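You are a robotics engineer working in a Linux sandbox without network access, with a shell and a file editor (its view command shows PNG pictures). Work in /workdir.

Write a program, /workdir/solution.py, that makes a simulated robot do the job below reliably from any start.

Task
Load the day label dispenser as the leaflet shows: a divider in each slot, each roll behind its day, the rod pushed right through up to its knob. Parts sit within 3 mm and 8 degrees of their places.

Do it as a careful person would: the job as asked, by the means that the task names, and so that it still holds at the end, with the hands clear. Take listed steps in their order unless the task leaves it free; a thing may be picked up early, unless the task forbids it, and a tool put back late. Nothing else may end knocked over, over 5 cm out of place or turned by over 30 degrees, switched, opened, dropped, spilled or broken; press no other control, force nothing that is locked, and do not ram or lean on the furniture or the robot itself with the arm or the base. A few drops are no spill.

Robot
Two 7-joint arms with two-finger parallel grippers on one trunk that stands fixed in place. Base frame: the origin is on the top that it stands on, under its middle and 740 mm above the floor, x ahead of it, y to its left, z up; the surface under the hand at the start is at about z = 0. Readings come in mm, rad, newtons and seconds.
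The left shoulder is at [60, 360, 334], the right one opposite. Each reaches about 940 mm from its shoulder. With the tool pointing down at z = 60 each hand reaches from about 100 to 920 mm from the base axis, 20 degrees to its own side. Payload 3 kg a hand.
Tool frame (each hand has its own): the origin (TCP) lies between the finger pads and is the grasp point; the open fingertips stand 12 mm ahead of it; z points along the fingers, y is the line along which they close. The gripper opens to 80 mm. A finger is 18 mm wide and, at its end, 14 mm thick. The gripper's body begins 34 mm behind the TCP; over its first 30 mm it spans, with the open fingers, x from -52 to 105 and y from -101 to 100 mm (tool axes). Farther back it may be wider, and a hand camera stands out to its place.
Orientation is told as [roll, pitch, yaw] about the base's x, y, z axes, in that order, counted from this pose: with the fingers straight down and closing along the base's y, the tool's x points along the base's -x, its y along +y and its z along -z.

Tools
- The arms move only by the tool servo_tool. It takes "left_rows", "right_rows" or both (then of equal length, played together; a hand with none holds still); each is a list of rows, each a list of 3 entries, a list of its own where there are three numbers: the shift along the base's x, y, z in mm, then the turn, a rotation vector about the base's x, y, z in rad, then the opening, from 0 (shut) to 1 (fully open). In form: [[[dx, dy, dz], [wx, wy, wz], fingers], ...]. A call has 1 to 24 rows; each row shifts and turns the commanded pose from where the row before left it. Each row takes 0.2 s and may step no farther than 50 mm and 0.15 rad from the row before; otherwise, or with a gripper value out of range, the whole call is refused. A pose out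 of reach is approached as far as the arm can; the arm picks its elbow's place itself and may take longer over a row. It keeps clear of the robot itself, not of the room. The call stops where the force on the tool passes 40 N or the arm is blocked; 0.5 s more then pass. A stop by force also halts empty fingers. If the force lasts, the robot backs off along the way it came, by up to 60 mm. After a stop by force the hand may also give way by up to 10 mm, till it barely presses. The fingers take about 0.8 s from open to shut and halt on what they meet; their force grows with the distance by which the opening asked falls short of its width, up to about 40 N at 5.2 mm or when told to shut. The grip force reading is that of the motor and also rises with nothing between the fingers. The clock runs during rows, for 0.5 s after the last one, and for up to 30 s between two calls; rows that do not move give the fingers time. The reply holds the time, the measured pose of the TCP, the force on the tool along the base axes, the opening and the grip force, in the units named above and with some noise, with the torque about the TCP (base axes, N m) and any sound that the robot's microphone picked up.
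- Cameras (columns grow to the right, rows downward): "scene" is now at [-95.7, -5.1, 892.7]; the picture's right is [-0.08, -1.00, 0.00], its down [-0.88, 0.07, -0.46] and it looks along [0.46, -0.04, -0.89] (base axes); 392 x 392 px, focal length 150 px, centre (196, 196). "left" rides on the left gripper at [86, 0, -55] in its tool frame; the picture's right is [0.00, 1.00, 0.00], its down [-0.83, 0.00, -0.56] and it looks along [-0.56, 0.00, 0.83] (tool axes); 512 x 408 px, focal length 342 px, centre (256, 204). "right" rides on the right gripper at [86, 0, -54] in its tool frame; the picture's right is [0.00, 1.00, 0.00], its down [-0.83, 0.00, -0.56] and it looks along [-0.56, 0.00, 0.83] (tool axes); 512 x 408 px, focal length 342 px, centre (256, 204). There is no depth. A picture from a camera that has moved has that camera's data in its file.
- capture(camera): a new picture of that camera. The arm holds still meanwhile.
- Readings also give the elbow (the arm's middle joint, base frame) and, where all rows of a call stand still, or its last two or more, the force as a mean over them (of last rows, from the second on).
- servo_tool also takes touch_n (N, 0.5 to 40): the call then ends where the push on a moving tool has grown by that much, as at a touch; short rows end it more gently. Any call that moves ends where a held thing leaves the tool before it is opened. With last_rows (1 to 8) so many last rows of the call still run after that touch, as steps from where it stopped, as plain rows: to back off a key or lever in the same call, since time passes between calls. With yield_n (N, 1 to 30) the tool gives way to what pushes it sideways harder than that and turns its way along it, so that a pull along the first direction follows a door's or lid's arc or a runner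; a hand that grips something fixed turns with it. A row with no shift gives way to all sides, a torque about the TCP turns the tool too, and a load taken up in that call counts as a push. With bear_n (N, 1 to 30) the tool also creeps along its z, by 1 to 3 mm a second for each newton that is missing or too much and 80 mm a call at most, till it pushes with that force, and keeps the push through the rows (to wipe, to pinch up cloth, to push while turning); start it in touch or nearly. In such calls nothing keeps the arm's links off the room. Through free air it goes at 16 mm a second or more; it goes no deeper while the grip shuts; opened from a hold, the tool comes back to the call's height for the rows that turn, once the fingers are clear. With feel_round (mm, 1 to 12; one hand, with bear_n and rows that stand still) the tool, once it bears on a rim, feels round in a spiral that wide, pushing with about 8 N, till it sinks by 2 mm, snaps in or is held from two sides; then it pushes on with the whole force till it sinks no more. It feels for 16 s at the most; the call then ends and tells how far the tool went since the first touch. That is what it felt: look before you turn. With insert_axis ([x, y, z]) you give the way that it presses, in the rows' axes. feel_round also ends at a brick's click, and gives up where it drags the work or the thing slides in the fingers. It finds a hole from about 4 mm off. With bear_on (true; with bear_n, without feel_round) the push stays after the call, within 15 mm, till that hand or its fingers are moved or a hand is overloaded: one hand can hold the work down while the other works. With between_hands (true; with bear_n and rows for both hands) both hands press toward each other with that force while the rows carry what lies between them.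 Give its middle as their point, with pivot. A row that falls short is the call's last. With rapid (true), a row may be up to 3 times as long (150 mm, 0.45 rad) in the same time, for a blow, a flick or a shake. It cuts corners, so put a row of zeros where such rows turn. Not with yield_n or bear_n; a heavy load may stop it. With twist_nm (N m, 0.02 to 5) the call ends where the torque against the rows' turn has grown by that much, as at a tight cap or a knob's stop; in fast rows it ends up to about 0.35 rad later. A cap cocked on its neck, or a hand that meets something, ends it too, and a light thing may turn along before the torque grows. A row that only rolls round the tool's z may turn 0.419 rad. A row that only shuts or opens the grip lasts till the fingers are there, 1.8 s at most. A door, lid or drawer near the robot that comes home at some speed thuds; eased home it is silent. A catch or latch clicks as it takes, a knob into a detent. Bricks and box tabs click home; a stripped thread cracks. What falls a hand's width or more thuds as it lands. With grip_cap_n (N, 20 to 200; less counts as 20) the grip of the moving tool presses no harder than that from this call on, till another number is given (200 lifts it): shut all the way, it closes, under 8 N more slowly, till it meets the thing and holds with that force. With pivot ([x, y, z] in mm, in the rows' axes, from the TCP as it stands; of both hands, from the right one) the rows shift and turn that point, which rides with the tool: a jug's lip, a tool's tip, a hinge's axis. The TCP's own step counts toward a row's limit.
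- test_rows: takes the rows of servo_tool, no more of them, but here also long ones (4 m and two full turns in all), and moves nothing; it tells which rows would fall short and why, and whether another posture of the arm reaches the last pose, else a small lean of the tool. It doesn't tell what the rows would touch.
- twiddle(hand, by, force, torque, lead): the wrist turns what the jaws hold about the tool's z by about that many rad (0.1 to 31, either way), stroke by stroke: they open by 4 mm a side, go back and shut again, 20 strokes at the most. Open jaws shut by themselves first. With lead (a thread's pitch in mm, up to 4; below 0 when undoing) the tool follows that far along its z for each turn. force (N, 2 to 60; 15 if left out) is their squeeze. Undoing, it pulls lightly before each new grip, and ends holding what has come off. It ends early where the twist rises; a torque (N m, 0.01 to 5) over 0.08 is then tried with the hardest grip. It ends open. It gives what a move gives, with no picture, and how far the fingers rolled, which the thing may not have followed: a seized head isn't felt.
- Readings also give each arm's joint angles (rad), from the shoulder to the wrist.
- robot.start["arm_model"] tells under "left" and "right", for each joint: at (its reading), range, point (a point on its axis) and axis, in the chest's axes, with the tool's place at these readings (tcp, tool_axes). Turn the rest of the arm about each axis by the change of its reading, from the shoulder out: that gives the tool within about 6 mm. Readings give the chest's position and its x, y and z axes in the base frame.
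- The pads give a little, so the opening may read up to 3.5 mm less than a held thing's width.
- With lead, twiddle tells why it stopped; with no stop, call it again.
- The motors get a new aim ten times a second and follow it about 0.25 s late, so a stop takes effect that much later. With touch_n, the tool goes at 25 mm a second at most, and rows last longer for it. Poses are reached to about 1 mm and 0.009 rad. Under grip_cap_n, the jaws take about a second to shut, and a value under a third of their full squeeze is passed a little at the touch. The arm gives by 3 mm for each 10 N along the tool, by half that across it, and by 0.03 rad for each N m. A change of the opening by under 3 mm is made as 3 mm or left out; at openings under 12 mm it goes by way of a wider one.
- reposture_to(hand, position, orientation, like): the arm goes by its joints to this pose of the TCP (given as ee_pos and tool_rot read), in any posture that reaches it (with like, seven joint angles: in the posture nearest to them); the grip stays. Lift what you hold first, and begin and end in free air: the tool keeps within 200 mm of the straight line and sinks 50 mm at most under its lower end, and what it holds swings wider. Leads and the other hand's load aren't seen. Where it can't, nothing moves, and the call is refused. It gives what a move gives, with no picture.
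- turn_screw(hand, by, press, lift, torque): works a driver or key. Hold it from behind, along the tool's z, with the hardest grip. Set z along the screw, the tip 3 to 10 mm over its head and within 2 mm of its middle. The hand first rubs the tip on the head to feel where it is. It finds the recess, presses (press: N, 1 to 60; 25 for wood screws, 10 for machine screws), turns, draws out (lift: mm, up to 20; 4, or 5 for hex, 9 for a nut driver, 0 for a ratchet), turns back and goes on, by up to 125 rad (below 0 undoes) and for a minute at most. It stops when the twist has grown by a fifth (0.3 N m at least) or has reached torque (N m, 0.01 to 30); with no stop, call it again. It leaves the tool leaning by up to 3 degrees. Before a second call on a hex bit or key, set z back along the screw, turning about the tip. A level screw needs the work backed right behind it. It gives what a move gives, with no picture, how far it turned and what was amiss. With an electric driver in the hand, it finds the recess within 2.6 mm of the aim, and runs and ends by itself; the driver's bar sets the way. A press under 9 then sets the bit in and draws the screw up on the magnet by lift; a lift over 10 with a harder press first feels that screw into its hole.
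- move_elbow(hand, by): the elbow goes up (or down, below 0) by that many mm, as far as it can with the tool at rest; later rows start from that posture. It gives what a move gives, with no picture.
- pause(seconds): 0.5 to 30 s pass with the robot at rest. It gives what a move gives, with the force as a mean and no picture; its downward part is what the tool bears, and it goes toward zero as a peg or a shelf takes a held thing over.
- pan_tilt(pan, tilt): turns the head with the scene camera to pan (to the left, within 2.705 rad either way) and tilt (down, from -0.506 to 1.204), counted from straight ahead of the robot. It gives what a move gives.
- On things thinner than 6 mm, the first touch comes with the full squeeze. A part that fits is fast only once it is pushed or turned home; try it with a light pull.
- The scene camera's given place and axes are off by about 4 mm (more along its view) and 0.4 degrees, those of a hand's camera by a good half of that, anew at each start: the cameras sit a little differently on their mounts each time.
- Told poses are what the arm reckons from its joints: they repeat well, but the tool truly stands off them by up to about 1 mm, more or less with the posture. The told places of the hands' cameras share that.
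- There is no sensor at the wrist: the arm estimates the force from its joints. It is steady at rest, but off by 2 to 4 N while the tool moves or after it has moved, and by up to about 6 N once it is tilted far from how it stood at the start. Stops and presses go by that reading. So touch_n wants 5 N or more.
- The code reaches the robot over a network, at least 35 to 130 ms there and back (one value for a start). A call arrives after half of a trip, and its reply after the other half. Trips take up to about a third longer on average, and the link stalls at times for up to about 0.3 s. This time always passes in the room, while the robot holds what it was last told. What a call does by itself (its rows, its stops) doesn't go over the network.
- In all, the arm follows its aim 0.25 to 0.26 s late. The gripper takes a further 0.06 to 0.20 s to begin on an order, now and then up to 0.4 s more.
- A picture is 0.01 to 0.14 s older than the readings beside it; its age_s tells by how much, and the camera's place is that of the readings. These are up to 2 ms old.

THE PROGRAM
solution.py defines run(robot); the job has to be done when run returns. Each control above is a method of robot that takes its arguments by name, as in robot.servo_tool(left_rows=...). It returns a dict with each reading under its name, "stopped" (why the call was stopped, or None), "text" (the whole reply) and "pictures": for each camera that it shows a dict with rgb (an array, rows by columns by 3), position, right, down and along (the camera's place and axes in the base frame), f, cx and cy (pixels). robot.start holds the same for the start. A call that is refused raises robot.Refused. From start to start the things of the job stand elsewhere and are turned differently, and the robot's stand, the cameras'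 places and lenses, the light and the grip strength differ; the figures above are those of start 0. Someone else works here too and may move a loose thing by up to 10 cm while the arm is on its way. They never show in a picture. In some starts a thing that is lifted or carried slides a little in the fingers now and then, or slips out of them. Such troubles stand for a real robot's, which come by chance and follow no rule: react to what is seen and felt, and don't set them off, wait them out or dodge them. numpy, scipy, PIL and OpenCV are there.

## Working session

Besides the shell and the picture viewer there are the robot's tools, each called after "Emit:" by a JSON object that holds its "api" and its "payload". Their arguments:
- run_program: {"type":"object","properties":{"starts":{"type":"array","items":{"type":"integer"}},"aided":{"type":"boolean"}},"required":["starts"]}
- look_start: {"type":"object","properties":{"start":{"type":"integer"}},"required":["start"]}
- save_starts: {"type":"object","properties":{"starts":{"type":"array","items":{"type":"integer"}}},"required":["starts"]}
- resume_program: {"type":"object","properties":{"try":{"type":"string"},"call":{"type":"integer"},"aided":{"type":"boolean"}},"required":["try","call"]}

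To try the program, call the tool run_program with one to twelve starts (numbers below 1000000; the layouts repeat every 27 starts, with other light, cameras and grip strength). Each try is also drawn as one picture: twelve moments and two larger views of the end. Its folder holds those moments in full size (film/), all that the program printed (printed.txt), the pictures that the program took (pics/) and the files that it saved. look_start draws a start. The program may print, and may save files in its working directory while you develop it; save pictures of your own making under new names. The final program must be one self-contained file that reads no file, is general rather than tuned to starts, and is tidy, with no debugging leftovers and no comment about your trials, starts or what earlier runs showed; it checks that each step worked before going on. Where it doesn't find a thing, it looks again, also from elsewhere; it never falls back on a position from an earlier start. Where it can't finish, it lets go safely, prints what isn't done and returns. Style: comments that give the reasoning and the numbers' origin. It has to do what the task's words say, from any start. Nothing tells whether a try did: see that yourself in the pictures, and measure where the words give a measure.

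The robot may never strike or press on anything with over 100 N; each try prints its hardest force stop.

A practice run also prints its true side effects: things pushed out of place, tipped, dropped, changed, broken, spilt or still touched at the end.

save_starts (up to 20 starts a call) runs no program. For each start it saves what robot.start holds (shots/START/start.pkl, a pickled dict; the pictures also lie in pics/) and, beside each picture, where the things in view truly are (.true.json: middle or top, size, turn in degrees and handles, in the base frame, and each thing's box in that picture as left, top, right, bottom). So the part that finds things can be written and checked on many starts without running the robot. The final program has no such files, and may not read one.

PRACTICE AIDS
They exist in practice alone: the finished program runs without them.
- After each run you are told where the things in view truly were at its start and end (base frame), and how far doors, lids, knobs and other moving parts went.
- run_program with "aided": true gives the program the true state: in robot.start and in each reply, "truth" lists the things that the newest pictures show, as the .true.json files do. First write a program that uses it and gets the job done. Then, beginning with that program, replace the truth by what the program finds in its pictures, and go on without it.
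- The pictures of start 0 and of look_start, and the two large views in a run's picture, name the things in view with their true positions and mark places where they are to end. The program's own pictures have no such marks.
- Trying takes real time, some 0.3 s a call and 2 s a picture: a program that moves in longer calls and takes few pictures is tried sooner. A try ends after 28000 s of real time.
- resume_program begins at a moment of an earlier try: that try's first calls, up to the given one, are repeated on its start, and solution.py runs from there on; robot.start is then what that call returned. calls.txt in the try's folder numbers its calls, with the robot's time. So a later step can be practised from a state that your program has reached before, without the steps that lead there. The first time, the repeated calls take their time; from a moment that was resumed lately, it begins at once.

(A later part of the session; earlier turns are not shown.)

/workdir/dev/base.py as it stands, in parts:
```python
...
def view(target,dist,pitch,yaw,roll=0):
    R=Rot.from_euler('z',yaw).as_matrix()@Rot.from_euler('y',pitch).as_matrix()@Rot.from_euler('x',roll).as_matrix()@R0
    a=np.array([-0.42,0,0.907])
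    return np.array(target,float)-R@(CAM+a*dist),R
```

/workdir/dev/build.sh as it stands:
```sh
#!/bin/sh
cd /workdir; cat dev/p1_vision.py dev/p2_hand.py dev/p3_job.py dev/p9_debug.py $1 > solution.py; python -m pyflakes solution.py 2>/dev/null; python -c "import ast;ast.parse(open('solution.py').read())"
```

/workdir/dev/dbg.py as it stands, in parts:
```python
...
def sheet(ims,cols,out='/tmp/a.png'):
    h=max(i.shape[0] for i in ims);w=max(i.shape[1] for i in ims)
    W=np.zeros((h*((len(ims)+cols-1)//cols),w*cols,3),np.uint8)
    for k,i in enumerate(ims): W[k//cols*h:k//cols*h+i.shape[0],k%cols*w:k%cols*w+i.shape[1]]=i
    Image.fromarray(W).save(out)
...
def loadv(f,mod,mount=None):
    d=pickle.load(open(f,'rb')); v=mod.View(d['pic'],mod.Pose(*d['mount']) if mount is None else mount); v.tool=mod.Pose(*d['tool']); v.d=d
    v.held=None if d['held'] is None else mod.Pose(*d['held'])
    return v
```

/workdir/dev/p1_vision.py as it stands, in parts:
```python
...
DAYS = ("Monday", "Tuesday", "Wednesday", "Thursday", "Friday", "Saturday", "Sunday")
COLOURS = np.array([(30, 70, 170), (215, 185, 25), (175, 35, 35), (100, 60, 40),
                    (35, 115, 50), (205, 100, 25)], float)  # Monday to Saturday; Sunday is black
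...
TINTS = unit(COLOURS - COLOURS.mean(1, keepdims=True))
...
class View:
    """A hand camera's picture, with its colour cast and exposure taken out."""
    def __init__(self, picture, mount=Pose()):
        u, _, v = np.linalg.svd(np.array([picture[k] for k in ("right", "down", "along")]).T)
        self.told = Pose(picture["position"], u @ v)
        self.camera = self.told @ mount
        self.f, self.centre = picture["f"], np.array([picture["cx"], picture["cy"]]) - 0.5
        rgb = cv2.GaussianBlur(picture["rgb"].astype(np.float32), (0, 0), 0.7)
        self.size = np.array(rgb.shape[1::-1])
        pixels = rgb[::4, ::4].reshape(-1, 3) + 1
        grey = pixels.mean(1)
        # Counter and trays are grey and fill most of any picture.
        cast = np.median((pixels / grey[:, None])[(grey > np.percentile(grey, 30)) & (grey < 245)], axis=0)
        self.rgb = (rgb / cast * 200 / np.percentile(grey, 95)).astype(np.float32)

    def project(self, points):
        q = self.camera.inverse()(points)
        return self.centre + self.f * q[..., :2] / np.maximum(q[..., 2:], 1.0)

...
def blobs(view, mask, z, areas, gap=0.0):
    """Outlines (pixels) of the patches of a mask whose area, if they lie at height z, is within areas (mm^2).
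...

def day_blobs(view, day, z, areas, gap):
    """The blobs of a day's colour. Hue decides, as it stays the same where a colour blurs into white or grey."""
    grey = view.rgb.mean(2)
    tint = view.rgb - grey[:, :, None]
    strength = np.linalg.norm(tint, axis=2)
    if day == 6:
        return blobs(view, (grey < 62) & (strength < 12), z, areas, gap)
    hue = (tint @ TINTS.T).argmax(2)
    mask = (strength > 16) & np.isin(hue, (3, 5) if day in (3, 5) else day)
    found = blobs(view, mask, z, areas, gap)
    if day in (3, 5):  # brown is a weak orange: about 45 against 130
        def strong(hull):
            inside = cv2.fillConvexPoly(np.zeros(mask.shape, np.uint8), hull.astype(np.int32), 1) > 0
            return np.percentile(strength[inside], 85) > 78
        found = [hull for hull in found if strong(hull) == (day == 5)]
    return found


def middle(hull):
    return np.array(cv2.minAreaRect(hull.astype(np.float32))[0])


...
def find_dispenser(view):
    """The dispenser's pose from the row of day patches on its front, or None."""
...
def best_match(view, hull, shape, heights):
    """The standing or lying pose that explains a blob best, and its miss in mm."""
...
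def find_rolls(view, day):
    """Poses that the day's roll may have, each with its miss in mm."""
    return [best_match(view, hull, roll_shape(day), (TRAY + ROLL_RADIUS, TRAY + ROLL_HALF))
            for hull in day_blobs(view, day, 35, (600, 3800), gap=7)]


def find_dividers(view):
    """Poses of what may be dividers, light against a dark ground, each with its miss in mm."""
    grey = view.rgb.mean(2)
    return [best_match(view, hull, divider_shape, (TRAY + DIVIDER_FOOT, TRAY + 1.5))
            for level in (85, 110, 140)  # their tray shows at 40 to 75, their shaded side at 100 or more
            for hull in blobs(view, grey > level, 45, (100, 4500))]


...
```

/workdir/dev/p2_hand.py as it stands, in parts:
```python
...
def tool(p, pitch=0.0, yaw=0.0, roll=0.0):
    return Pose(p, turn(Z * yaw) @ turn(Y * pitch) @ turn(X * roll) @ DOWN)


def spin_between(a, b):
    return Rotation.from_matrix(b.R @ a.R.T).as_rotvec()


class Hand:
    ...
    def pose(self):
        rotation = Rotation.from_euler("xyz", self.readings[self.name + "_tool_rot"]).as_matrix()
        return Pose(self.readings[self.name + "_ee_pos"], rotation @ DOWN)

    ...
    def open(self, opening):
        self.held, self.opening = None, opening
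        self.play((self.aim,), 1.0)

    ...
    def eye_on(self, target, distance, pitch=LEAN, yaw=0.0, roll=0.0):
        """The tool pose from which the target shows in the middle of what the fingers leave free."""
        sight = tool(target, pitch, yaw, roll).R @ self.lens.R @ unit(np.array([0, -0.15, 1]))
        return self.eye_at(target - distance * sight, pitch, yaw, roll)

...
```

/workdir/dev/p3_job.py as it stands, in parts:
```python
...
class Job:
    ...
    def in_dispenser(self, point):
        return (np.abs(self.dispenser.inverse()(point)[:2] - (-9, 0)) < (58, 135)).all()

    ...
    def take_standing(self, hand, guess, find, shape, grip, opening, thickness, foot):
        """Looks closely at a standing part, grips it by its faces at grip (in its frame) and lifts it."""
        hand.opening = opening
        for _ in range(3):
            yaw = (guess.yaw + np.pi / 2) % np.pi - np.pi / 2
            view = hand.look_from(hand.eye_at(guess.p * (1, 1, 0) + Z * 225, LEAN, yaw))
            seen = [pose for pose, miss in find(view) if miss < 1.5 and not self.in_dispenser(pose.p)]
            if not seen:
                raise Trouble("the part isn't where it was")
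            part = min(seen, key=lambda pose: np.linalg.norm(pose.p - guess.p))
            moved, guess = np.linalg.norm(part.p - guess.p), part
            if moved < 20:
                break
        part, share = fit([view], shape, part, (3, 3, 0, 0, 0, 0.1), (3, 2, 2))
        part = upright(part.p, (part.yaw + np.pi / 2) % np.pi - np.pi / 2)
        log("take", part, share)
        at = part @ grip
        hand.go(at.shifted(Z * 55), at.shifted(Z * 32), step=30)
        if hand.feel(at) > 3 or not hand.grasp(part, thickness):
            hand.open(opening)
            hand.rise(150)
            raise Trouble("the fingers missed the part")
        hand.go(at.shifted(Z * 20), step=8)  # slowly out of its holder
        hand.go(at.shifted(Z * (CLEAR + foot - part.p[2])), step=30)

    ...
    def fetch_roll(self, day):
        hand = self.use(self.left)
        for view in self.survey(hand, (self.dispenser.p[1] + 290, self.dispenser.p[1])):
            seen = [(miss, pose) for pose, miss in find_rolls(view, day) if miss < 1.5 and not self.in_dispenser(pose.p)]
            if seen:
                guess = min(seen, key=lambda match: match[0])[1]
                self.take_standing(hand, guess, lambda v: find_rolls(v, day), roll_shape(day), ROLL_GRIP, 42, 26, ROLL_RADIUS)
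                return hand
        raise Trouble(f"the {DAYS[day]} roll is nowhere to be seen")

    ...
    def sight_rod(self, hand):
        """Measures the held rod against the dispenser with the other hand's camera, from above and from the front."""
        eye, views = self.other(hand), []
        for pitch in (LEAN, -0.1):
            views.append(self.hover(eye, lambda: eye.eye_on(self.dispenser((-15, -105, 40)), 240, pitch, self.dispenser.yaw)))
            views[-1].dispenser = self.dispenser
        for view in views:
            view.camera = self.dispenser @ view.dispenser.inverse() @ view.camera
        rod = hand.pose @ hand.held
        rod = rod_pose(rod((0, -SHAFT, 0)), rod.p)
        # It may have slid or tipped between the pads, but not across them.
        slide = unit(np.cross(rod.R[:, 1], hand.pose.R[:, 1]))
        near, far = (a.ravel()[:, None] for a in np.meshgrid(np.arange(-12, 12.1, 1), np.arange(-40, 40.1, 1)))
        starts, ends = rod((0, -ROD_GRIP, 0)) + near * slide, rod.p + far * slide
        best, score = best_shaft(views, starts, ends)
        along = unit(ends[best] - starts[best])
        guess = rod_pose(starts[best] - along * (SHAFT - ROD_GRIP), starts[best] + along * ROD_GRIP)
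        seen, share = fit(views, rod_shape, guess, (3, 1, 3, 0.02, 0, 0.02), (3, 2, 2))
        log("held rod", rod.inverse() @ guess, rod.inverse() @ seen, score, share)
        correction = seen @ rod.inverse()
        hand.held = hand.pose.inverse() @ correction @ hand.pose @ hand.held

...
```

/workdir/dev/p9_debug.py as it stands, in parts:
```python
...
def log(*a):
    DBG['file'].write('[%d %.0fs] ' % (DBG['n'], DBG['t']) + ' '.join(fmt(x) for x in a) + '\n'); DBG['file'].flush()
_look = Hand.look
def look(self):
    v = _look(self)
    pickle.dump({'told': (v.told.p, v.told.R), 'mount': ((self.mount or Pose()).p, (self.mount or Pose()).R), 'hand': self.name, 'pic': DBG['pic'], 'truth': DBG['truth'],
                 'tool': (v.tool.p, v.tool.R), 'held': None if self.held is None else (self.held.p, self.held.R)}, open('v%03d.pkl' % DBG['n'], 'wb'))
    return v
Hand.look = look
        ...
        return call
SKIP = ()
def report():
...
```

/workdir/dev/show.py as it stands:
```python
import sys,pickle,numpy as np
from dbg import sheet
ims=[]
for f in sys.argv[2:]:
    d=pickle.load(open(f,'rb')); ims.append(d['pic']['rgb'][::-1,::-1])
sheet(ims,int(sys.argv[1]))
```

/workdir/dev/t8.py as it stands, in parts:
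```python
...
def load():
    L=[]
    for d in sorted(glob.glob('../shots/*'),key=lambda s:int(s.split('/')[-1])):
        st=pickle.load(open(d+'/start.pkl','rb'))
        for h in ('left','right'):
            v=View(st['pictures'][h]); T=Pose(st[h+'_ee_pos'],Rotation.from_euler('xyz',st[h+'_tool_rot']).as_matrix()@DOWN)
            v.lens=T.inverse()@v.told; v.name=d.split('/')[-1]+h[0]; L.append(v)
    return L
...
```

View /tmp/a.png

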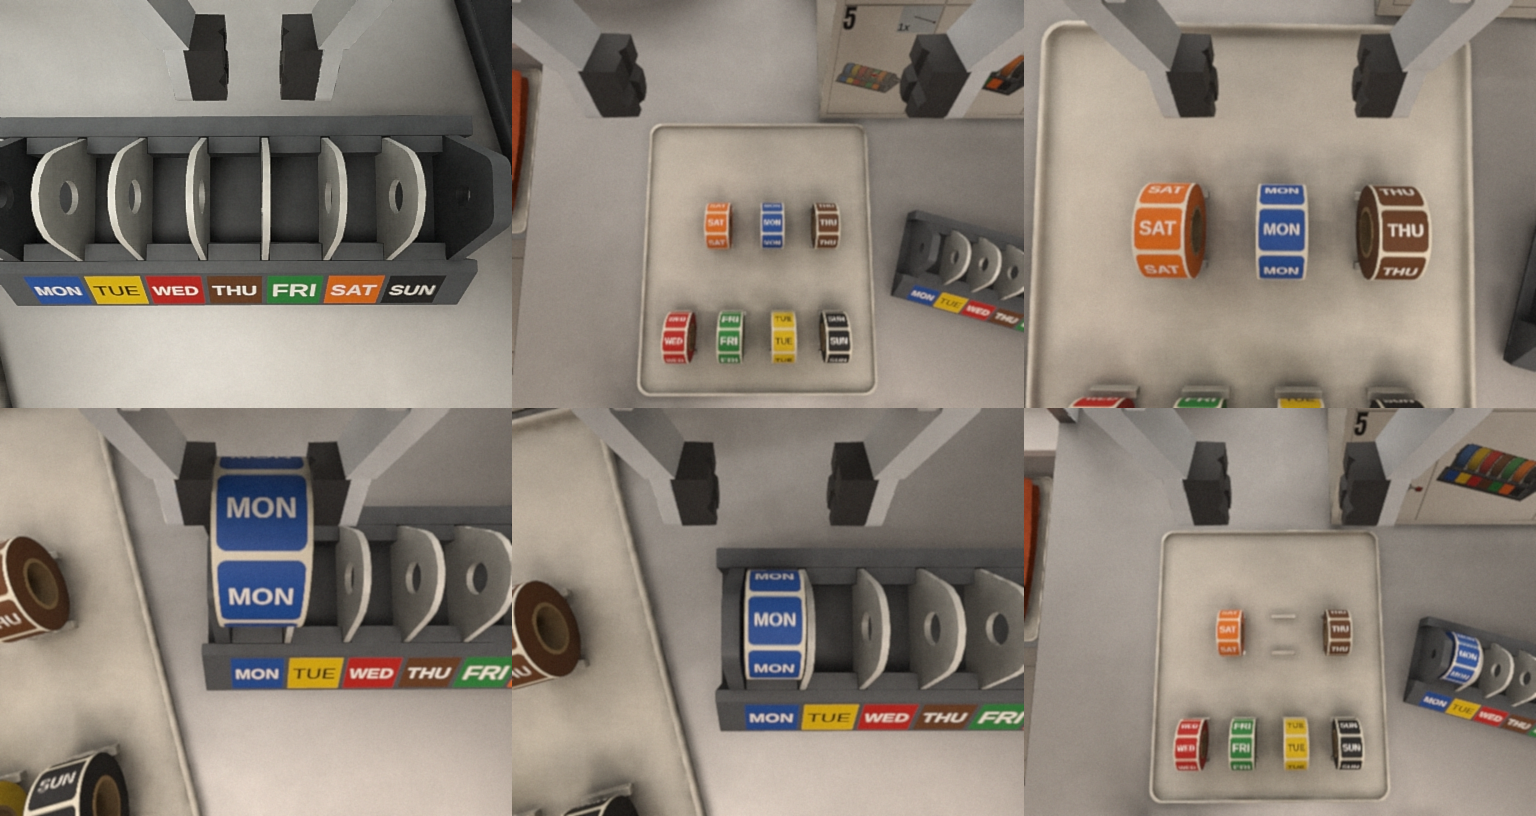

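```bash
cd /workdir/dev; cat > t12.py <<'E'
from t8 import *
from dbg import loadv
np.set_printoptions(suppress=True,precision=1,linewidth=200)
for r in ('012_start6','012_start1'):
  for f in sorted(glob.glob('../runs/%s/v*.pkl'%r))[-10:-3]:
    v=loadv(f,V); print(f[-8:],v.camera.p)
    print('   ',' | '.join(' '.join('%d,%d,%d:%.1f'%(*p.p,m) for p,m in find_rolls(v,d)) for d in range(7)))
v=loadv(sorted(glob.glob('../runs/012_start6/v*.pkl'))[-6],V)
grey=v.rgb.mean(2); tint=v.rgb-grey[:,:,None]; st=np.linalg.norm(tint,axis=2); hue=(tint@TINTS.T).argmax(2)
im=(COLOURS[hue]*(st>16)[:,:,None]).astype(np.uint8)
sheet([cv2.resize(i[::-1,::-1],None,fx=1.5,fy=1.5,interpolation=0) for i in (im,np.clip(v.rgb,0,255).astype(np.uint8))],2)
E
python t12.py
```

```text
v116.pkl [325.2 203.9 434.7]
    359,196,30:0.4 283,32,30:11.3 | 274,1,30:12.0 232,183,30:1.7 | 266,-30,30:12.9 232,301,30:0.8 | 358,133,30:1.1 | 232,244,30:0.8 | 428,503,30:17.7 358,260,30:1.8 | 329,40,30:10.7
v118.pkl [364.9 200.5 229.3]
    358,197,30:0.7 |  |  | 358,134,30:0.3 |  | 357,260,30:1.2 | 324,64,30:13.3
v125.pkl [295.2  16.7 220.4]
    328,3,17:5.2 |  |  | 357,132,30:5.2 |  |  | 314,-31,30:2.3 295,-94,30:7.5 305,-61,30:3.9 243,126,30:6.0
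v131.pkl [328.7   9.3 218.6]
    328,4,30:2.5 |  |  | 356,132,30:5.6 |  |  | 313,-63,30:3.7
v134.pkl [324.3 203.8 433.9]
    330,-6,30:2.2 281,32,30:11.1 | 274,1,30:11.9 232,185,30:1.7 | 264,-30,30:12.8 232,301,30:1.0 | 357,134,30:0.6 232,291,30:5.0 | 233,244,30:0.9 | 428,502,30:17.3 358,260,30:1.8 | 331,40,30:11.1
v136.pkl [324.2 -86.4 434.4]
    328,10,30:1.4 | 233,182,30:3.3 |  | 357,136,30:0.4 |  |  | 319,-23,30:1.5 310,-57,30:0.8 301,-89,30:0.8 292,-121,30:1.6 283,-153,30:2.6 274,-193,30:2.2 234,111,30:8.8
v138.pkl [263.7 273.9 404.6]
    331,-3,30:8.3 277,33,30:11.6 | 232,185,30:2.2 | 233,301,30:0.5 | 358,134,30:0.3 | 233,242,30:0.3 | 376,538,30:6.4 358,259,30:1.5 | 326,44,30:12.0 233,127,30:2.5
v135.pkl [323.3 208.8 435.5]
    359,195,30:0.5 309,32,30:10.2 | 304,1,30:11.3 233,183,30:1.4 | 299,-30,30:12.1 233,299,30:0.6 | 359,132,30:1.9 | 234,244,30:1.1 | 426,509,30:19.7 359,259,30:1.6 235,302,30:1.0 | 231,131,30:4.1
v137.pkl [363.8 198.3 230. ]
    358,197,30:0.5 |  |  | 358,133,30:0.8 |  | 358,260,30:1.1 | 355,62,30:14.2
v144.pkl [322.5  20.6 220.8]
    360,12,17:4.6 |  |  | 359,135,30:1.1 |  |  | 
v150.pkl [357.6  15.1 220.3]
    360,10,30:2.6 |  |  | 358,134,30:1.6 |  |  | 343,-96,30:7.4
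v153.pkl [323.3 206.3 435.2]
    362,0,30:2.2 308,31,30:10.1 | 304,1,30:11.2 233,183,30:1.5 | 300,-30,30:12.8 233,299,30:0.6 | 359,133,30:1.6 | 234,242,30:0.9 | 426,508,30:19.7 359,259,30:1.8 236,299,30:2.2 | 340,25,17:14.4
v155.pkl [323.2 -83.7 435.5]
    363,16,30:1.5 | 235,182,30:2.3 |  | 359,135,30:0.6 |  |  | 353,-19,30:1.3 347,-51,30:0.7 342,-86,30:0.9 336,-120,30:0.8 330,-153,30:1.0 324,-192,30:3.1 236,109,30:8.8
v157.pkl [262.4 276.2 406.5]
    363,0,30:7.3 305,34,30:11.9 | 232,183,30:2.0 | 233,301,30:0.5 | 359,133,30:0.5 | 233,242,30:0.3 | 375,542,30:6.2 359,259,30:1.6 | 233,126,30:1.5
```

View /tmp/a.png

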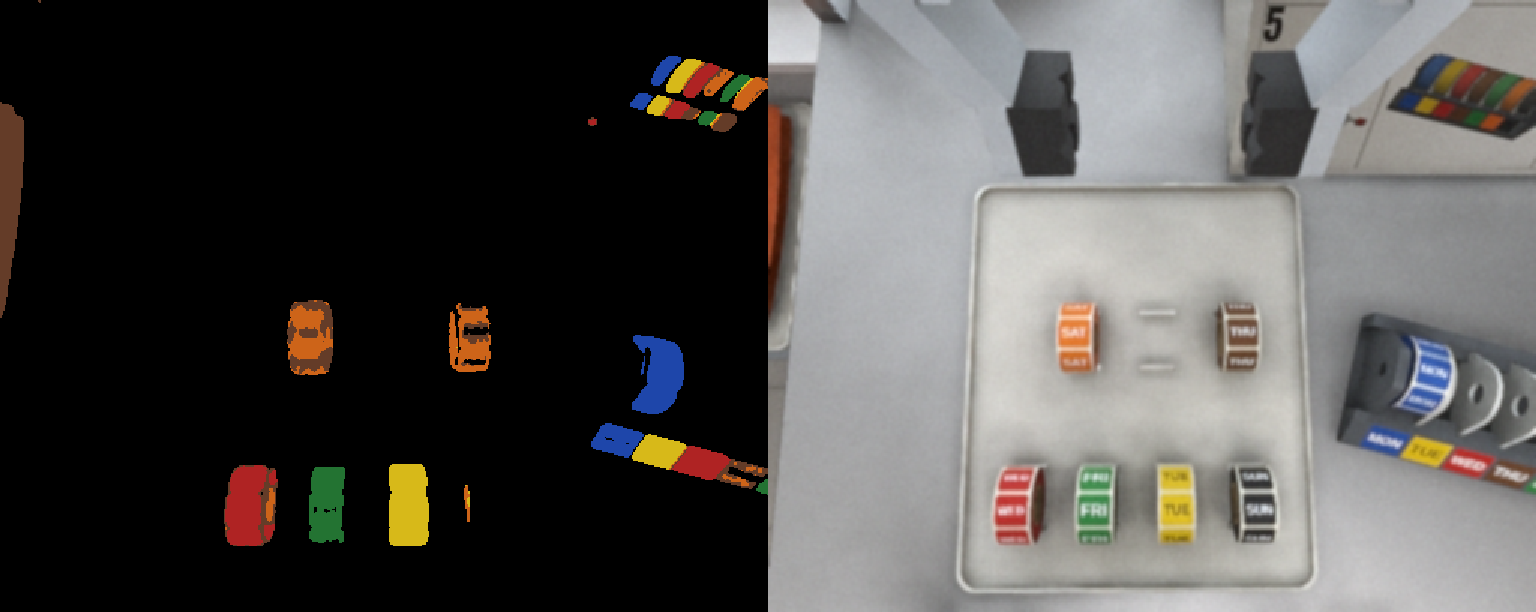

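```bash
cd /workdir/dev; python - <<'E'
s=open('p1_vision.py').read()
old=s[s.index('def day_blobs('):s.index('def middle(')]
new='''def day_of(view, hull):
    """The day whose colour a blob has. Hue decides, as it stays the same where a colour blurs into white or grey."""
    inside = cv2.fillConvexPoly(np.zeros(view.grey.shape, np.uint8), hull.astype(np.int32), 1) > 0
    strength = np.percentile(view.strength[inside], 70)  # the rest may be print, margins or core
    day = int(np.argmax(TINTS @ np.median(view.tint[inside & (view.strength >= strength)], axis=0)))
    if strength < 16:
        return 6
    return (5 if strength > 70 else 3) if day in (3, 5) else day  # brown is a weak orange: 40 against 120


def day_blobs(view, day, z, areas, gap):
    """The blobs of a day's colour. How far a colour bleeds hangs on the camera, so several cuts are tried."""
    if day == 6:
        masks = [(view.grey < level) & (view.strength < 20) for level in (50, 75, 110)]
    else:
        hue = np.isin((view.tint @ TINTS.T).argmax(2), (3, 5) if day in (3, 5) else day)
        masks = [hue & (view.strength > level) for level in (16, 32, 56)]
    return [hull for mask in masks for hull in blobs(view, mask, z, areas, gap) if day_of(view, hull) == day]


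'''
s=s.replace(old,new)
s=s.replace('''/ np.percentile(grey, 95)).astype(np.float32)
''','''/ np.percentile(grey, 95)).astype(np.float32)
        self.grey = self.rgb.mean(2)
        self.tint = self.rgb - self.grey[:, :, None]
        self.strength = np.linalg.norm(self.tint, axis=2)
''')
s=s.replace('''    grey = view.rgb.mean(2)
    return [best_match(view, hull, divider_shape''','''    return [best_match(view, hull, divider_shape''').replace("blobs(view, grey > level, 45","blobs(view, view.grey > level, 45")
open('p1_vision.py','w').write(s)
E
cat > t12.py <<'E'
from t8 import *
from dbg import loadv
import time
np.set_printoptions(suppress=True,precision=1,linewidth=200)
def show(v,T,tag):
    out=[];t0=time.time()
    for d in range(7):
        F=sorted(find_rolls(v,d),key=lambda m:m[1]); t=[np.array(t['centre']) for t in T if t['name'].startswith(DAYS[d].lower())]
        ok=[m for p,m in F if t and np.linalg.norm(p.p[:2]-t[0][:2])<7 and p.p[2]>25]; bad=['!%d,%d,%d:%.1f'%(*p.p,m) for p,m in F if m<2 and not (t and np.linalg.norm(p.p[:2]-t[0][:2])<7 and p.p[2]>25)]
        out.append(('%.1f'%ok[0] if ok else '---')+''.join(bad[:1]))
    t1=time.time(); D=find_dispenser(v)
    print(tag,v.camera.p,' | '.join(out),'%.1fs'%(t1-t0),D and D.p,'%.1fs'%(time.time()-t1))
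for r in ('012_start6','012_start1'):
  for f in sorted(glob.glob('../runs/%s/v*.pkl'%r))[-10:]:
    v=loadv(f,V); show(v,v.d['truth'],f[-8:])
for f in sorted(glob.glob('../runs/008*/ovl.pkl')):
    d=pickle.load(open(f,'rb')); show(View(d['pic']),d['truth'],f[8:])
E
python t12.py
```

```text
v116.pkl [325.2 203.9 434.7] 0.4 | 0.4 | 0.5 | 1.1 | 0.8 | 0.4 | 0.8 0.8s [301.3 -88.9   2.1] 0.0s
v118.pkl [364.9 200.5 229.3] 0.2 | --- | --- | 0.3 | --- | 0.3 | --- 0.4s None 0.0s
v125.pkl [295.2  16.7 220.4] 2.1 | --- | --- | 5.2 | --- | --- | --- 0.4s [301.1 -89.2  -0.5] 0.0s
v131.pkl [328.7   9.3 218.6] 0.5 | --- | --- | 5.6 | --- | --- | ---!318,-25,30:1.9 0.3s [301.1 -89.3  -0.6] 0.2s
v134.pkl [324.3 203.8 433.9] --- | 0.4 | 0.5 | 0.6 | 0.9 | 0.5 | 0.9 0.8s [301.7 -88.5   2.7] 0.0s
v136.pkl [324.2 -86.4 434.4] 1.4 | 3.3 | --- | 0.4 | --- | --- | 3.3 0.5s [300.8 -89.8   0.9] 0.0s
v138.pkl [263.7 273.9 404.6] --- | 0.8 | 0.4 | 0.3 | 0.3 | 0.5 | 1.2 0.8s None 0.0s
v140.pkl [263.4 -16.2 403.9] 0.9 | 0.9 | --- | 0.4 | 4.8 | 4.2 | 0.8!317,-25,30:1.1 0.8s [300.6 -89.6   0.6] 0.1s
v142.pkl [394.3 134.5 404.8] ---!326,-3,30:1.7 | --- | --- | 0.6 | --- | 0.6 | --- 0.6s [301.4 -89.2   1.5] 0.1s
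v144.pkl [ 393.8 -156.   404.2] --- | --- | --- | --- | --- | --- | ---!285,-154,30:1.4 0.7s [301.  -90.6   0.9] 0.1s
v135.pkl [323.3 208.8 435.5] 0.5 | 0.4 | 0.6 | 1.9 | 1.1 | 0.4 | 0.9 0.9s [342.1 -85.2   3. ] 0.0s
v137.pkl [363.8 198.3 230. ] 0.2 | --- | --- | 0.8 | --- | 0.5 | --- 0.4s None 0.0s
v144.pkl [322.5  20.6 220.8] 2.1 | --- | --- | 1.1 | --- | --- | --- 0.4s [342.1 -85.7  -0.2] 0.0s
v150.pkl [357.6  15.1 220.3] 0.7 | --- | --- | 1.6 | --- | --- | ---!352,-22,30:1.6 0.3s [342.3 -85.8   0.2] 0.1s
v153.pkl [323.3 206.3 435.2] --- | 0.4 | 0.6 | 1.6 | 0.9 | 0.5 | 1.0 0.9s [341.9 -85.    3.2] 0.1s
v155.pkl [323.2 -83.7 435.5] 1.5 | 1.5 | --- | 0.6 | --- | --- | 0.8!342,-86,30:1.2 0.6s [342.7 -86.8   0.4] 0.0s
v157.pkl [262.4 276.2 406.5] --- | 0.7 | 0.3 | 0.5 | 0.3 | 0.3 | 0.9 0.9s None 0.0s
v159.pkl [262.5 -13.9 406.1] 1.1!366,11,30:1.7 | 0.7 | --- | 0.9 | 2.1 | 2.2 | 0.8!340,-88,30:1.6 1.0s [342.1 -86.8   1.1] 0.0s
v161.pkl [393.1 136.8 406.8] ---!359,2,30:1.6 | --- | --- | 1.6 | --- | 0.6 | --- 0.5s [342.3 -85.2   2.5] 0.1s
v163.pkl [ 393.3 -153.4  406.5] --- | --- | --- | --- | --- | --- | ---!326,-188,30:1.7 0.4s [343.1 -86.8  -0.3] 0.1s
008_start1/ovl.pkl [341.5 219.1 337. ] 0.5 | 0.7 | 0.4 | 0.9 | 0.7 | 0.3 | 0.5 0.6s None 0.0s
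008_start10/ovl.pkl [340.3 219.2 336.7] 0.3 | 0.5 | 0.4 | 0.4 | 0.7 | 0.3 | 0.5 0.7s None 0.1s
008_start2/ovl.pkl [340.5 218.9 337.3] 0.3 | 0.4 | 0.5 | 0.4 | 0.5 | 0.3 | 0.3!235,272,30:1.6 0.7s None 0.1s
008_start3/ovl.pkl [341.5 219.3 337.6] 0.4 | 0.8 | 0.6 | 0.2 | 0.4 | 0.4 | 0.3 0.8s None 0.1s
008_start4/ovl.pkl [341.1 218.7 336.6] 0.3 | 0.8 | 0.7 | 0.4 | 0.5 | 0.4 | 0.4 0.7s None 0.1s
008_start7/ovl.pkl [341.1 221.2 335.9] 0.4 | 0.7 | 0.6 | 0.3 | 0.5 | 0.5 | 0.5 0.7s None 0.1s
```

```bash
cd /workdir/dev; python - <<'E'
s=open('p3_job.py').read()
s=s.replace('''            seen = [pose for pose, miss in find(view) if miss < 1.5 and not self.in_dispenser(pose.p)]
''','''            seen = [(pose, miss) for pose, miss in find(view) if miss < 2.5 and not self.in_dispenser(pose.p)]
''').replace("part = min(seen, key=lambda pose: np.linalg.norm(pose.p - guess.p))","part, _ = min(seen, key=lambda match: np.linalg.norm(match[0].p - guess.p) + 10 * match[1])")
s=s.replace("find_rolls(view, day) if miss < 1.5","find_rolls(view, day) if miss < 2.5")
open('p3_job.py','w').write(s)
E
cat > /tmp/skip.py <<'E'
SKIP = [f"divider {k+1}" for k in range(6)] + ["Monday roll"]
E
./build.sh /tmp/skip.py; tail -15 ../runs/012_start6/calls.txt | head -4;  tail -15 ../runs/012_start1/calls.txt | head -4
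```

```text
130 170.0 s servo_tool
131 170.1 s capture
132 170.9 s servo_tool
133 173.1 s servo_tool
149 182.1 s servo_tool
150 182.2 s capture
151 182.9 s servo_tool
152 185.1 s servo_tool
```

Emit:
{"api": "resume_program", "payload": {"try": "runs/012_start6", "call": 133, "aided": true}}

```text
start 6: the program ran to its end; ended at 354 s after 145 calls; force stops 0; side effects: dots rod is still touched; picture: runs/013_start6/film.png
truly, at the start (base frame, mm): day label dispenser middle [291.0, -86.0, 33.0], turned -105.0 degrees; monday label roll middle [357.0, 198.0, 31.0], turned -90.0 degrees; tuesday label roll middle [232.0, 186.0, 31.0], turned -90.0 degrees; wednesday label roll middle [232.0, 302.0, 31.0], turned -90.0 degrees; thursday label roll middle [357.0, 136.0, 31.0], turned -90.0 degrees; friday label roll middle [232.0, 244.0, 31.0], turned -90.0 degrees; saturday label roll middle [357.0, 260.0, 31.0], turned -90.0 degrees; sunday label roll middle [232.0, 128.0, 31.0], turned -90.0 degrees; roll divider middle [232.0, -345.0, 36.0], turned -90.0 degrees; dispenser rod middle [327.0, -470.0, 18.0], turned -180.0 degrees; day label leaflet middle [598.0, -75.0, 133.0], turned -90.0 degrees; black divider tray middle [327.0, -395.0, 10.0], turned -90.0 degrees; white roll tray middle [327.0, 215.0, 6.0], turned -90.0 degrees
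truly, at the end (base frame, mm): day label dispenser middle [291.0, -86.0, 33.0], turned -105.0 degrees; monday label roll middle [327.0, 6.0, 45.0], turned -105.0 degrees; tuesday label roll middle [318.0, -23.0, 45.0], turned -105.0 degrees; wednesday label roll middle [309.0, -56.0, 45.0], turned -104.0 degrees; thursday label roll middle [301.0, -87.0, 45.0], turned -104.0 degrees; friday label roll middle [292.0, -120.0, 45.0], turned -105.0 degrees; saturday label roll middle [284.0, -151.0, 45.0], turned -105.0 degrees; sunday label roll middle [276.0, -184.0, 45.0], turned -105.0 degrees; roll divider middle [295.0, -105.0, 37.0], turned -105.0 degrees; roll divider middle [286.0, -136.0, 37.0], turned -105.0 degrees; roll divider middle [277.0, -168.0, 37.0], turned -105.0 degrees; roll divider middle [304.0, -73.0, 37.0], turned -105.0 degrees; dispenser rod middle [225.0, -359.0, 44.0], turned -105.0 degrees; black divider tray middle [327.0, -396.0, 10.0], turned -90.0 degrees; day label leaflet middle [598.0, -75.0, 133.0], turned -90.0 degrees; white roll tray middle [327.0, 215.0, 6.0], turned -90.0 degrees
rod: the left hand didn't get where it was sent
Not done: the left hand didn't get where it was sent ['divider 1', 'divider 2', 'divider 3', 'divider 4', 'divider 5', 'divider 6', 'Monday roll', 'rod']
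```

```bash
cd /workdir; grep -v 'dispenser <' runs/013_start6/log.txt | cut -c1-170 | tail -62; cd dev; python show.py 3 $(ls ../runs/013_start6/v*.pkl | tail -6)
```

```text
[18 194s] take <[232.28 185.95  30.5 ] [ 0.    0.   -0.14]> 0.80
[25 204s] held <[-0.95  0.61  2.14] [0. 0. 0.]> 0.72
[27 207s] roll in 1 3.08
[31 210s] roll seat 1 <[2.38 1.   0.  ] [0.   0.   0.47]> 0.89
[36 216s] take <[232.2  302.09  30.5 ] [ 0.    0.   -0.08]> 0.85
[43 225s] held <[-0.53  1.28  1.97] [0. 0. 0.]> 0.68
[45 229s] roll in 2 2.72
[49 232s] roll seat 2 <[1.39 1.26 0.  ] [0.   0.   0.82]> 0.74
[54 238s] take <[357.19 136.1   30.5 ] [ 0.    0.   -0.12]> 0.89
[61 247s] held <[-0.52  2.38  1.73] [0. 0. 0.]> 0.59
[63 250s] roll in 3 3.52
[67 254s] roll seat 3 <[1.81 1.28 0.  ] [0.   0.   0.84]> 0.73
[72 259s] take <[232.3  243.82  30.5 ] [ 0.    0.   -0.16]> 0.78
[79 269s] held <[-1.37  1.38  2.22] [0. 0. 0.]> 0.71
[81 273s] roll in 4 3.07
[85 277s] roll seat 4 <[1.98 0.29 0.  ] [0.   0.   0.53]> 0.71
[90 282s] take <[357.01 260.01  30.5 ] [ 0.    0.   -0.09]> 0.79
[97 293s] held <[-1.28  2.43  2.91] [0. 0. 0.]> 0.79
[99 296s] roll in 5 3.48
[103 299s] roll seat 5 <[1.88 1.37 0.  ] [0.   0.   0.26]> 0.75
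[108 305s] take <[232.11 127.72  30.5 ] [ 0.    0.   -0.15]> 0.90
[115 314s] held <[-0.78  1.9   2.4 ] [0. 0. 0.]> 0.69
[117 318s] roll in 6 4.10
[121 322s] roll seat 6 <[2.25 0.96 0.  ] [0.   0.   0.22]> 0.82
[127 331s] rod guess <[ 468.15 -470.65   18.  ] [ -0.  -0. -90.]> 8.23
[131 334s] rod <[ 468.46 -471.6    19.45] [  0.57  -0.57 -90.15]> 8.08 0.61
[133 334s]    test right hand would fall short: row 12, 13 (row 12: joint 4 at its end (1 is at the shoulder); short by 76.0 mm and 0.0 rad; another posture of the arm r
[134 334s]    test right hand would fall short: row 12, 13 (row 12: joint 4 at its end (1 is at the shoulder); short by 46.0 mm and 0.0 rad; another posture of the arm r
[135 334s]    test right hand would fall short: row 12, 13 (row 12: the arm would meet the robot's body; short by 21.0 mm and 0.0 rad; another posture of the arm reaches
[136 334s]    test right hand would fall short: row 12, 13 (row 12: the arm would meet the robot's body; short by 14.0 mm and 0.0 rad; another posture of the arm reaches
[137 334s]    test right hand would fall short: row 12, 13 (row 12: the arm would meet the robot's body; short by 9.0 mm and 0.0 rad; another posture of the arm reaches 
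[138 334s] rod plan 0.00 1 0.62 -0.00
[145 354s]   TRUE day label dispenser [-8.9 -0.  33. ] 0.00 0
[145 354s]   TRUE monday label roll [ 2.062  98.1827 45.    ] 0.00 0
[145 354s]   TRUE tuesday label roll [ 0.8744 67.8414 45.    ] 0.00 0
[145 354s]   TRUE wednesday label roll [ 0.7221 33.6365 45.    ] 1.00 0
[145 354s]   TRUE thursday label roll [ 1.0181  1.6223 45.    ] 1.00 0
[145 354s]   TRUE friday label roll [  0.8658 -32.5827  45.    ] 0.00 0
[145 354s]   TRUE saturday label roll [  1.1618 -64.5969  45.    ] 0.00 0
[145 354s]   TRUE sunday label roll [  1.9754 -98.543   45.    ] 0.00 0
[145 354s]   TRUE roll divider [ -0.1187 -17.3173  37.    ] 0.00 0
[145 354s]   TRUE roll divider [ -0.7887 -49.5904  37.    ] 0.00 0
[145 354s]   TRUE roll divider [ -1.1998 -82.8294  37.    ] 0.00 0
[145 354s]   TRUE roll divider [ 0.2924 15.9217 37.    ] 0.00 0
[145 354s]   TRUE dispenser rod [  -1.9935 -280.7798   44.    ] 0.00 35
```

View /workdir/runs/013_start6/film.png

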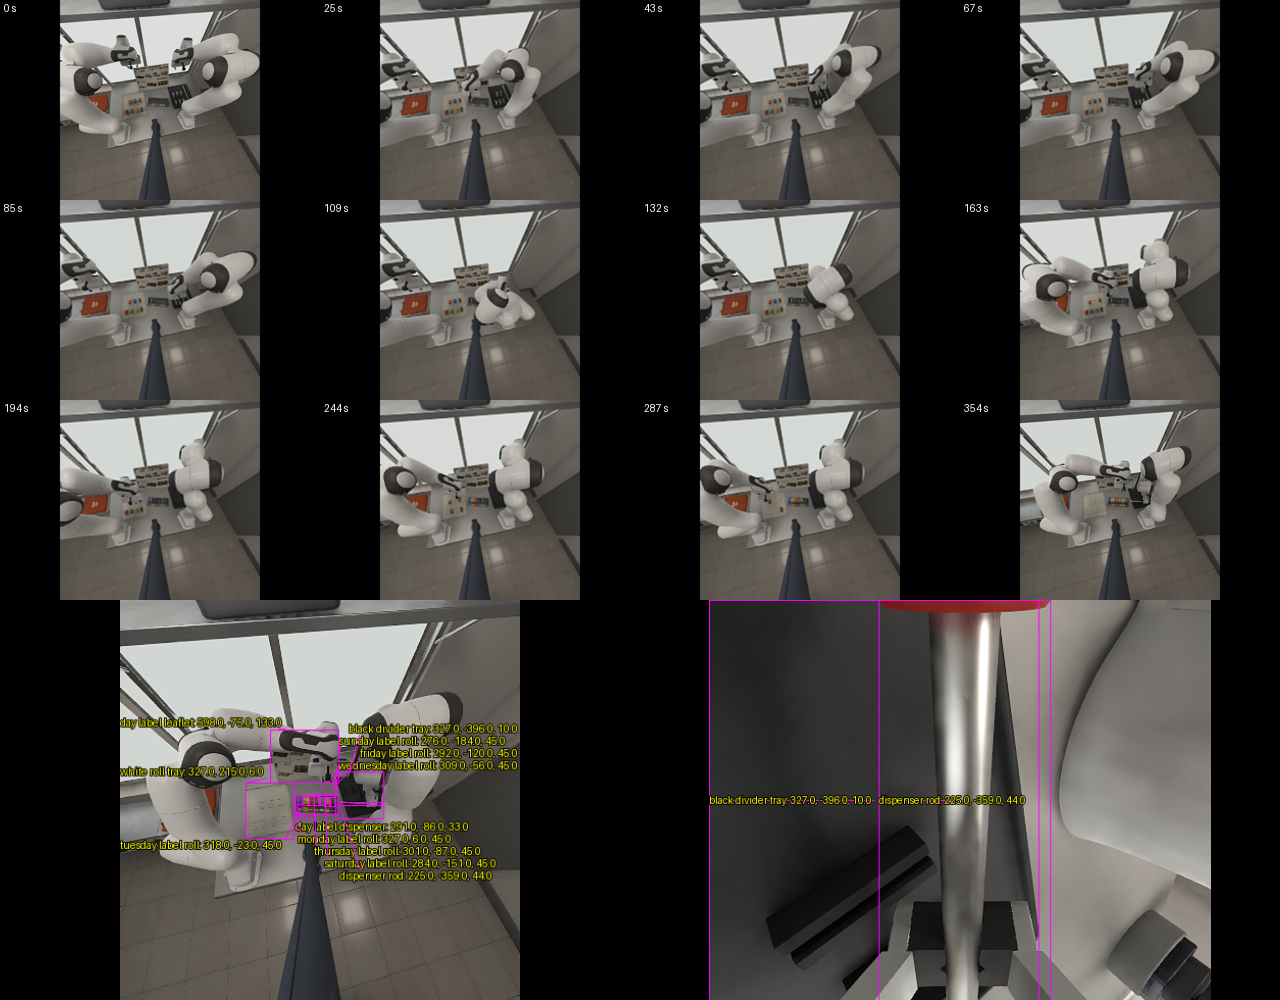

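```bash
cd /workdir; tail -8 runs/013_start6/calls.txt; tail -30 runs/013_start6/log.txt | head -14 | cut -c1-250; python - <<'E'
import pickle,glob,numpy as np
for f in sorted(glob.glob('runs/013_start6/v*.pkl'))[-4:]:
    d=pickle.load(open(f,'rb')); print(f,d['hand'],d['tool'][0],d['told'][0])
E
```

```text
271 335.1 s test_rows
272 338.8 s servo_tool
273 340.6 s servo_tool
274 341.8 s servo_tool
275 343.0 s servo_tool
276 348.8 s servo_tool
277 350.4 s servo_tool
278 354.2 s servo_tool
[103 299s] dispenser <[299.98 -88.83  -0.59] [  0.     0.   -15.33]> 0.99
[103 299s] roll seat 5 <[1.88 1.37 0.  ] [0.   0.   0.26]> 0.75
[108 305s] take <[232.11 127.72  30.5 ] [ 0.    0.   -0.15]> 0.90
[115 314s] dispenser <[299.92 -88.45  -1.29] [  0.    0.  -15.3]> 0.99
[115 314s] held <[-0.78  1.9   2.4 ] [0. 0. 0.]> 0.69
[117 318s] roll in 6 4.10
[121 322s] dispenser <[299.9  -88.54  -0.93] [  0.     0.   -15.32]> 0.99
[121 322s] roll seat 6 <[2.25 0.96 0.  ] [0.   0.   0.22]> 0.82
[125 329s] dispenser <[299.98 -88.51  -1.28] [  0.     0.   -15.35]> 0.97
[127 331s] rod guess <[ 468.15 -470.65   18.  ] [ -0.  -0. -90.]> 8.23
[131 334s] rod <[ 468.46 -471.6    19.45] [  0.57  -0.57 -90.15]> 8.08 0.61
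[133 334s]    test right hand would fall short: row 12, 13 (row 12: joint 4 at its end (1 is at the shoulder); short by 76.0 mm and 0.0 rad; another posture of the arm r
[134 334s]    test right hand would fall short: row 12, 13 (row 12: joint 4 at its end (1 is at the shoulder); short by 46.0 mm and 0.0 rad; another posture of the arm r
[135 334s]    test right hand would fall short: row 12, 13 (row 12: the arm would meet the robot's body; short by 21.0 mm and 0.0 rad; another posture of the arm reaches
runs/013_start6/v125.pkl right [ 317.45263495 -154.50102209  166.23210784] [ 273.5 -143.4  258.2]
runs/013_start6/v127.pkl right [ 373.43026059 -417.69596229  342.44036359] [ 319.6 -418.8  429.7]
runs/013_start6/v129.pkl right [ 380.36109028 -399.81687728  332.95794349] [ 326.5 -400.8  420.2]
runs/013_start6/v131.pkl right [ 380.33418093 -540.32926228  332.64236719] [ 326.5 -541.4  419.9]
```

```bash
cd /workdir; ls runs/013_start6/film; python - <<'E'
from PIL import Image
import glob
f=sorted(glob.glob('runs/013_start6/film/*.png'))[-1]; im=Image.open(f); print(im.size); im.crop((80,60,340,260)).resize((1040,800),Image.BICUBIC).save('/tmp/a.png')
E
```

```text
00_0s.png
01_25s.png
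02_43s.png
03_67s.png
04_85s.png
05_109s.png
06_132s.png
07_163s.png
08_194s.png
09_244s.png
10_287s.png
11_354s.png
(640, 400)
```

View /tmp/a.png

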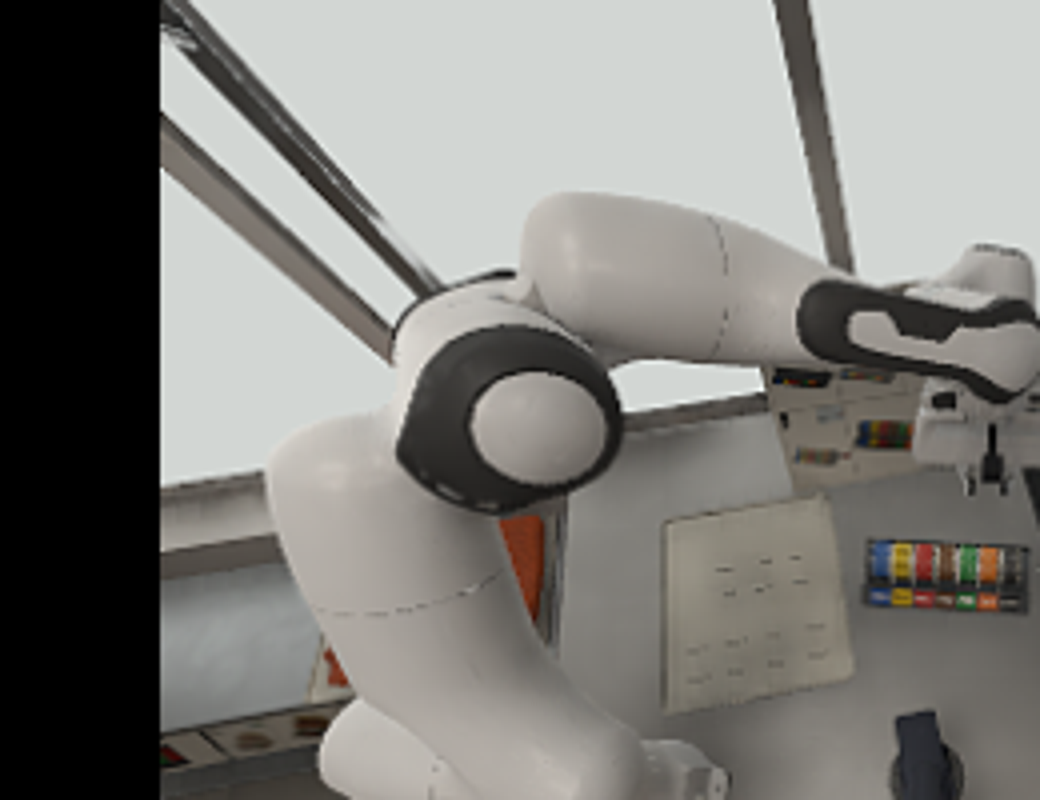

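```bash
cd /workdir/dev; python - <<'E'
s=open('p3_job.py').read()
s=s.replace("eye.eye_on(self.dispenser((-15, -105, 40)), 240, pitch, self.dispenser.yaw)","eye.eye_on(self.dispenser((-15, -90, 40)), 250, pitch, self.dispenser.yaw, -0.3)")
open('p3_job.py','w').write(s)
s=open('p9_debug.py').read()
s=s.replace("    v = _look(self)\n","    v = _look(self)\n    e = v.tool.p - self.aim.p; w = spin_between(self.aim, v.tool)\n    if np.linalg.norm(e) > OFF or np.linalg.norm(w) > OFF / 100: log('   off', self.name, np.round(e, 1), np.round(w, 3))\n")
s=s.replace("SKIP = ()","SKIP = (); OFF = 0.0")
open('p9_debug.py','w').write(s)
E
./build.sh; python - <<'E'
import numpy as np
from scipy.spatial.transform import Rotation as R
print(R.from_rotvec([-0.3,0,0]).apply([0,0,-1]))
E
```

```text
[ 0.         -0.29552021 -0.95533649]
```

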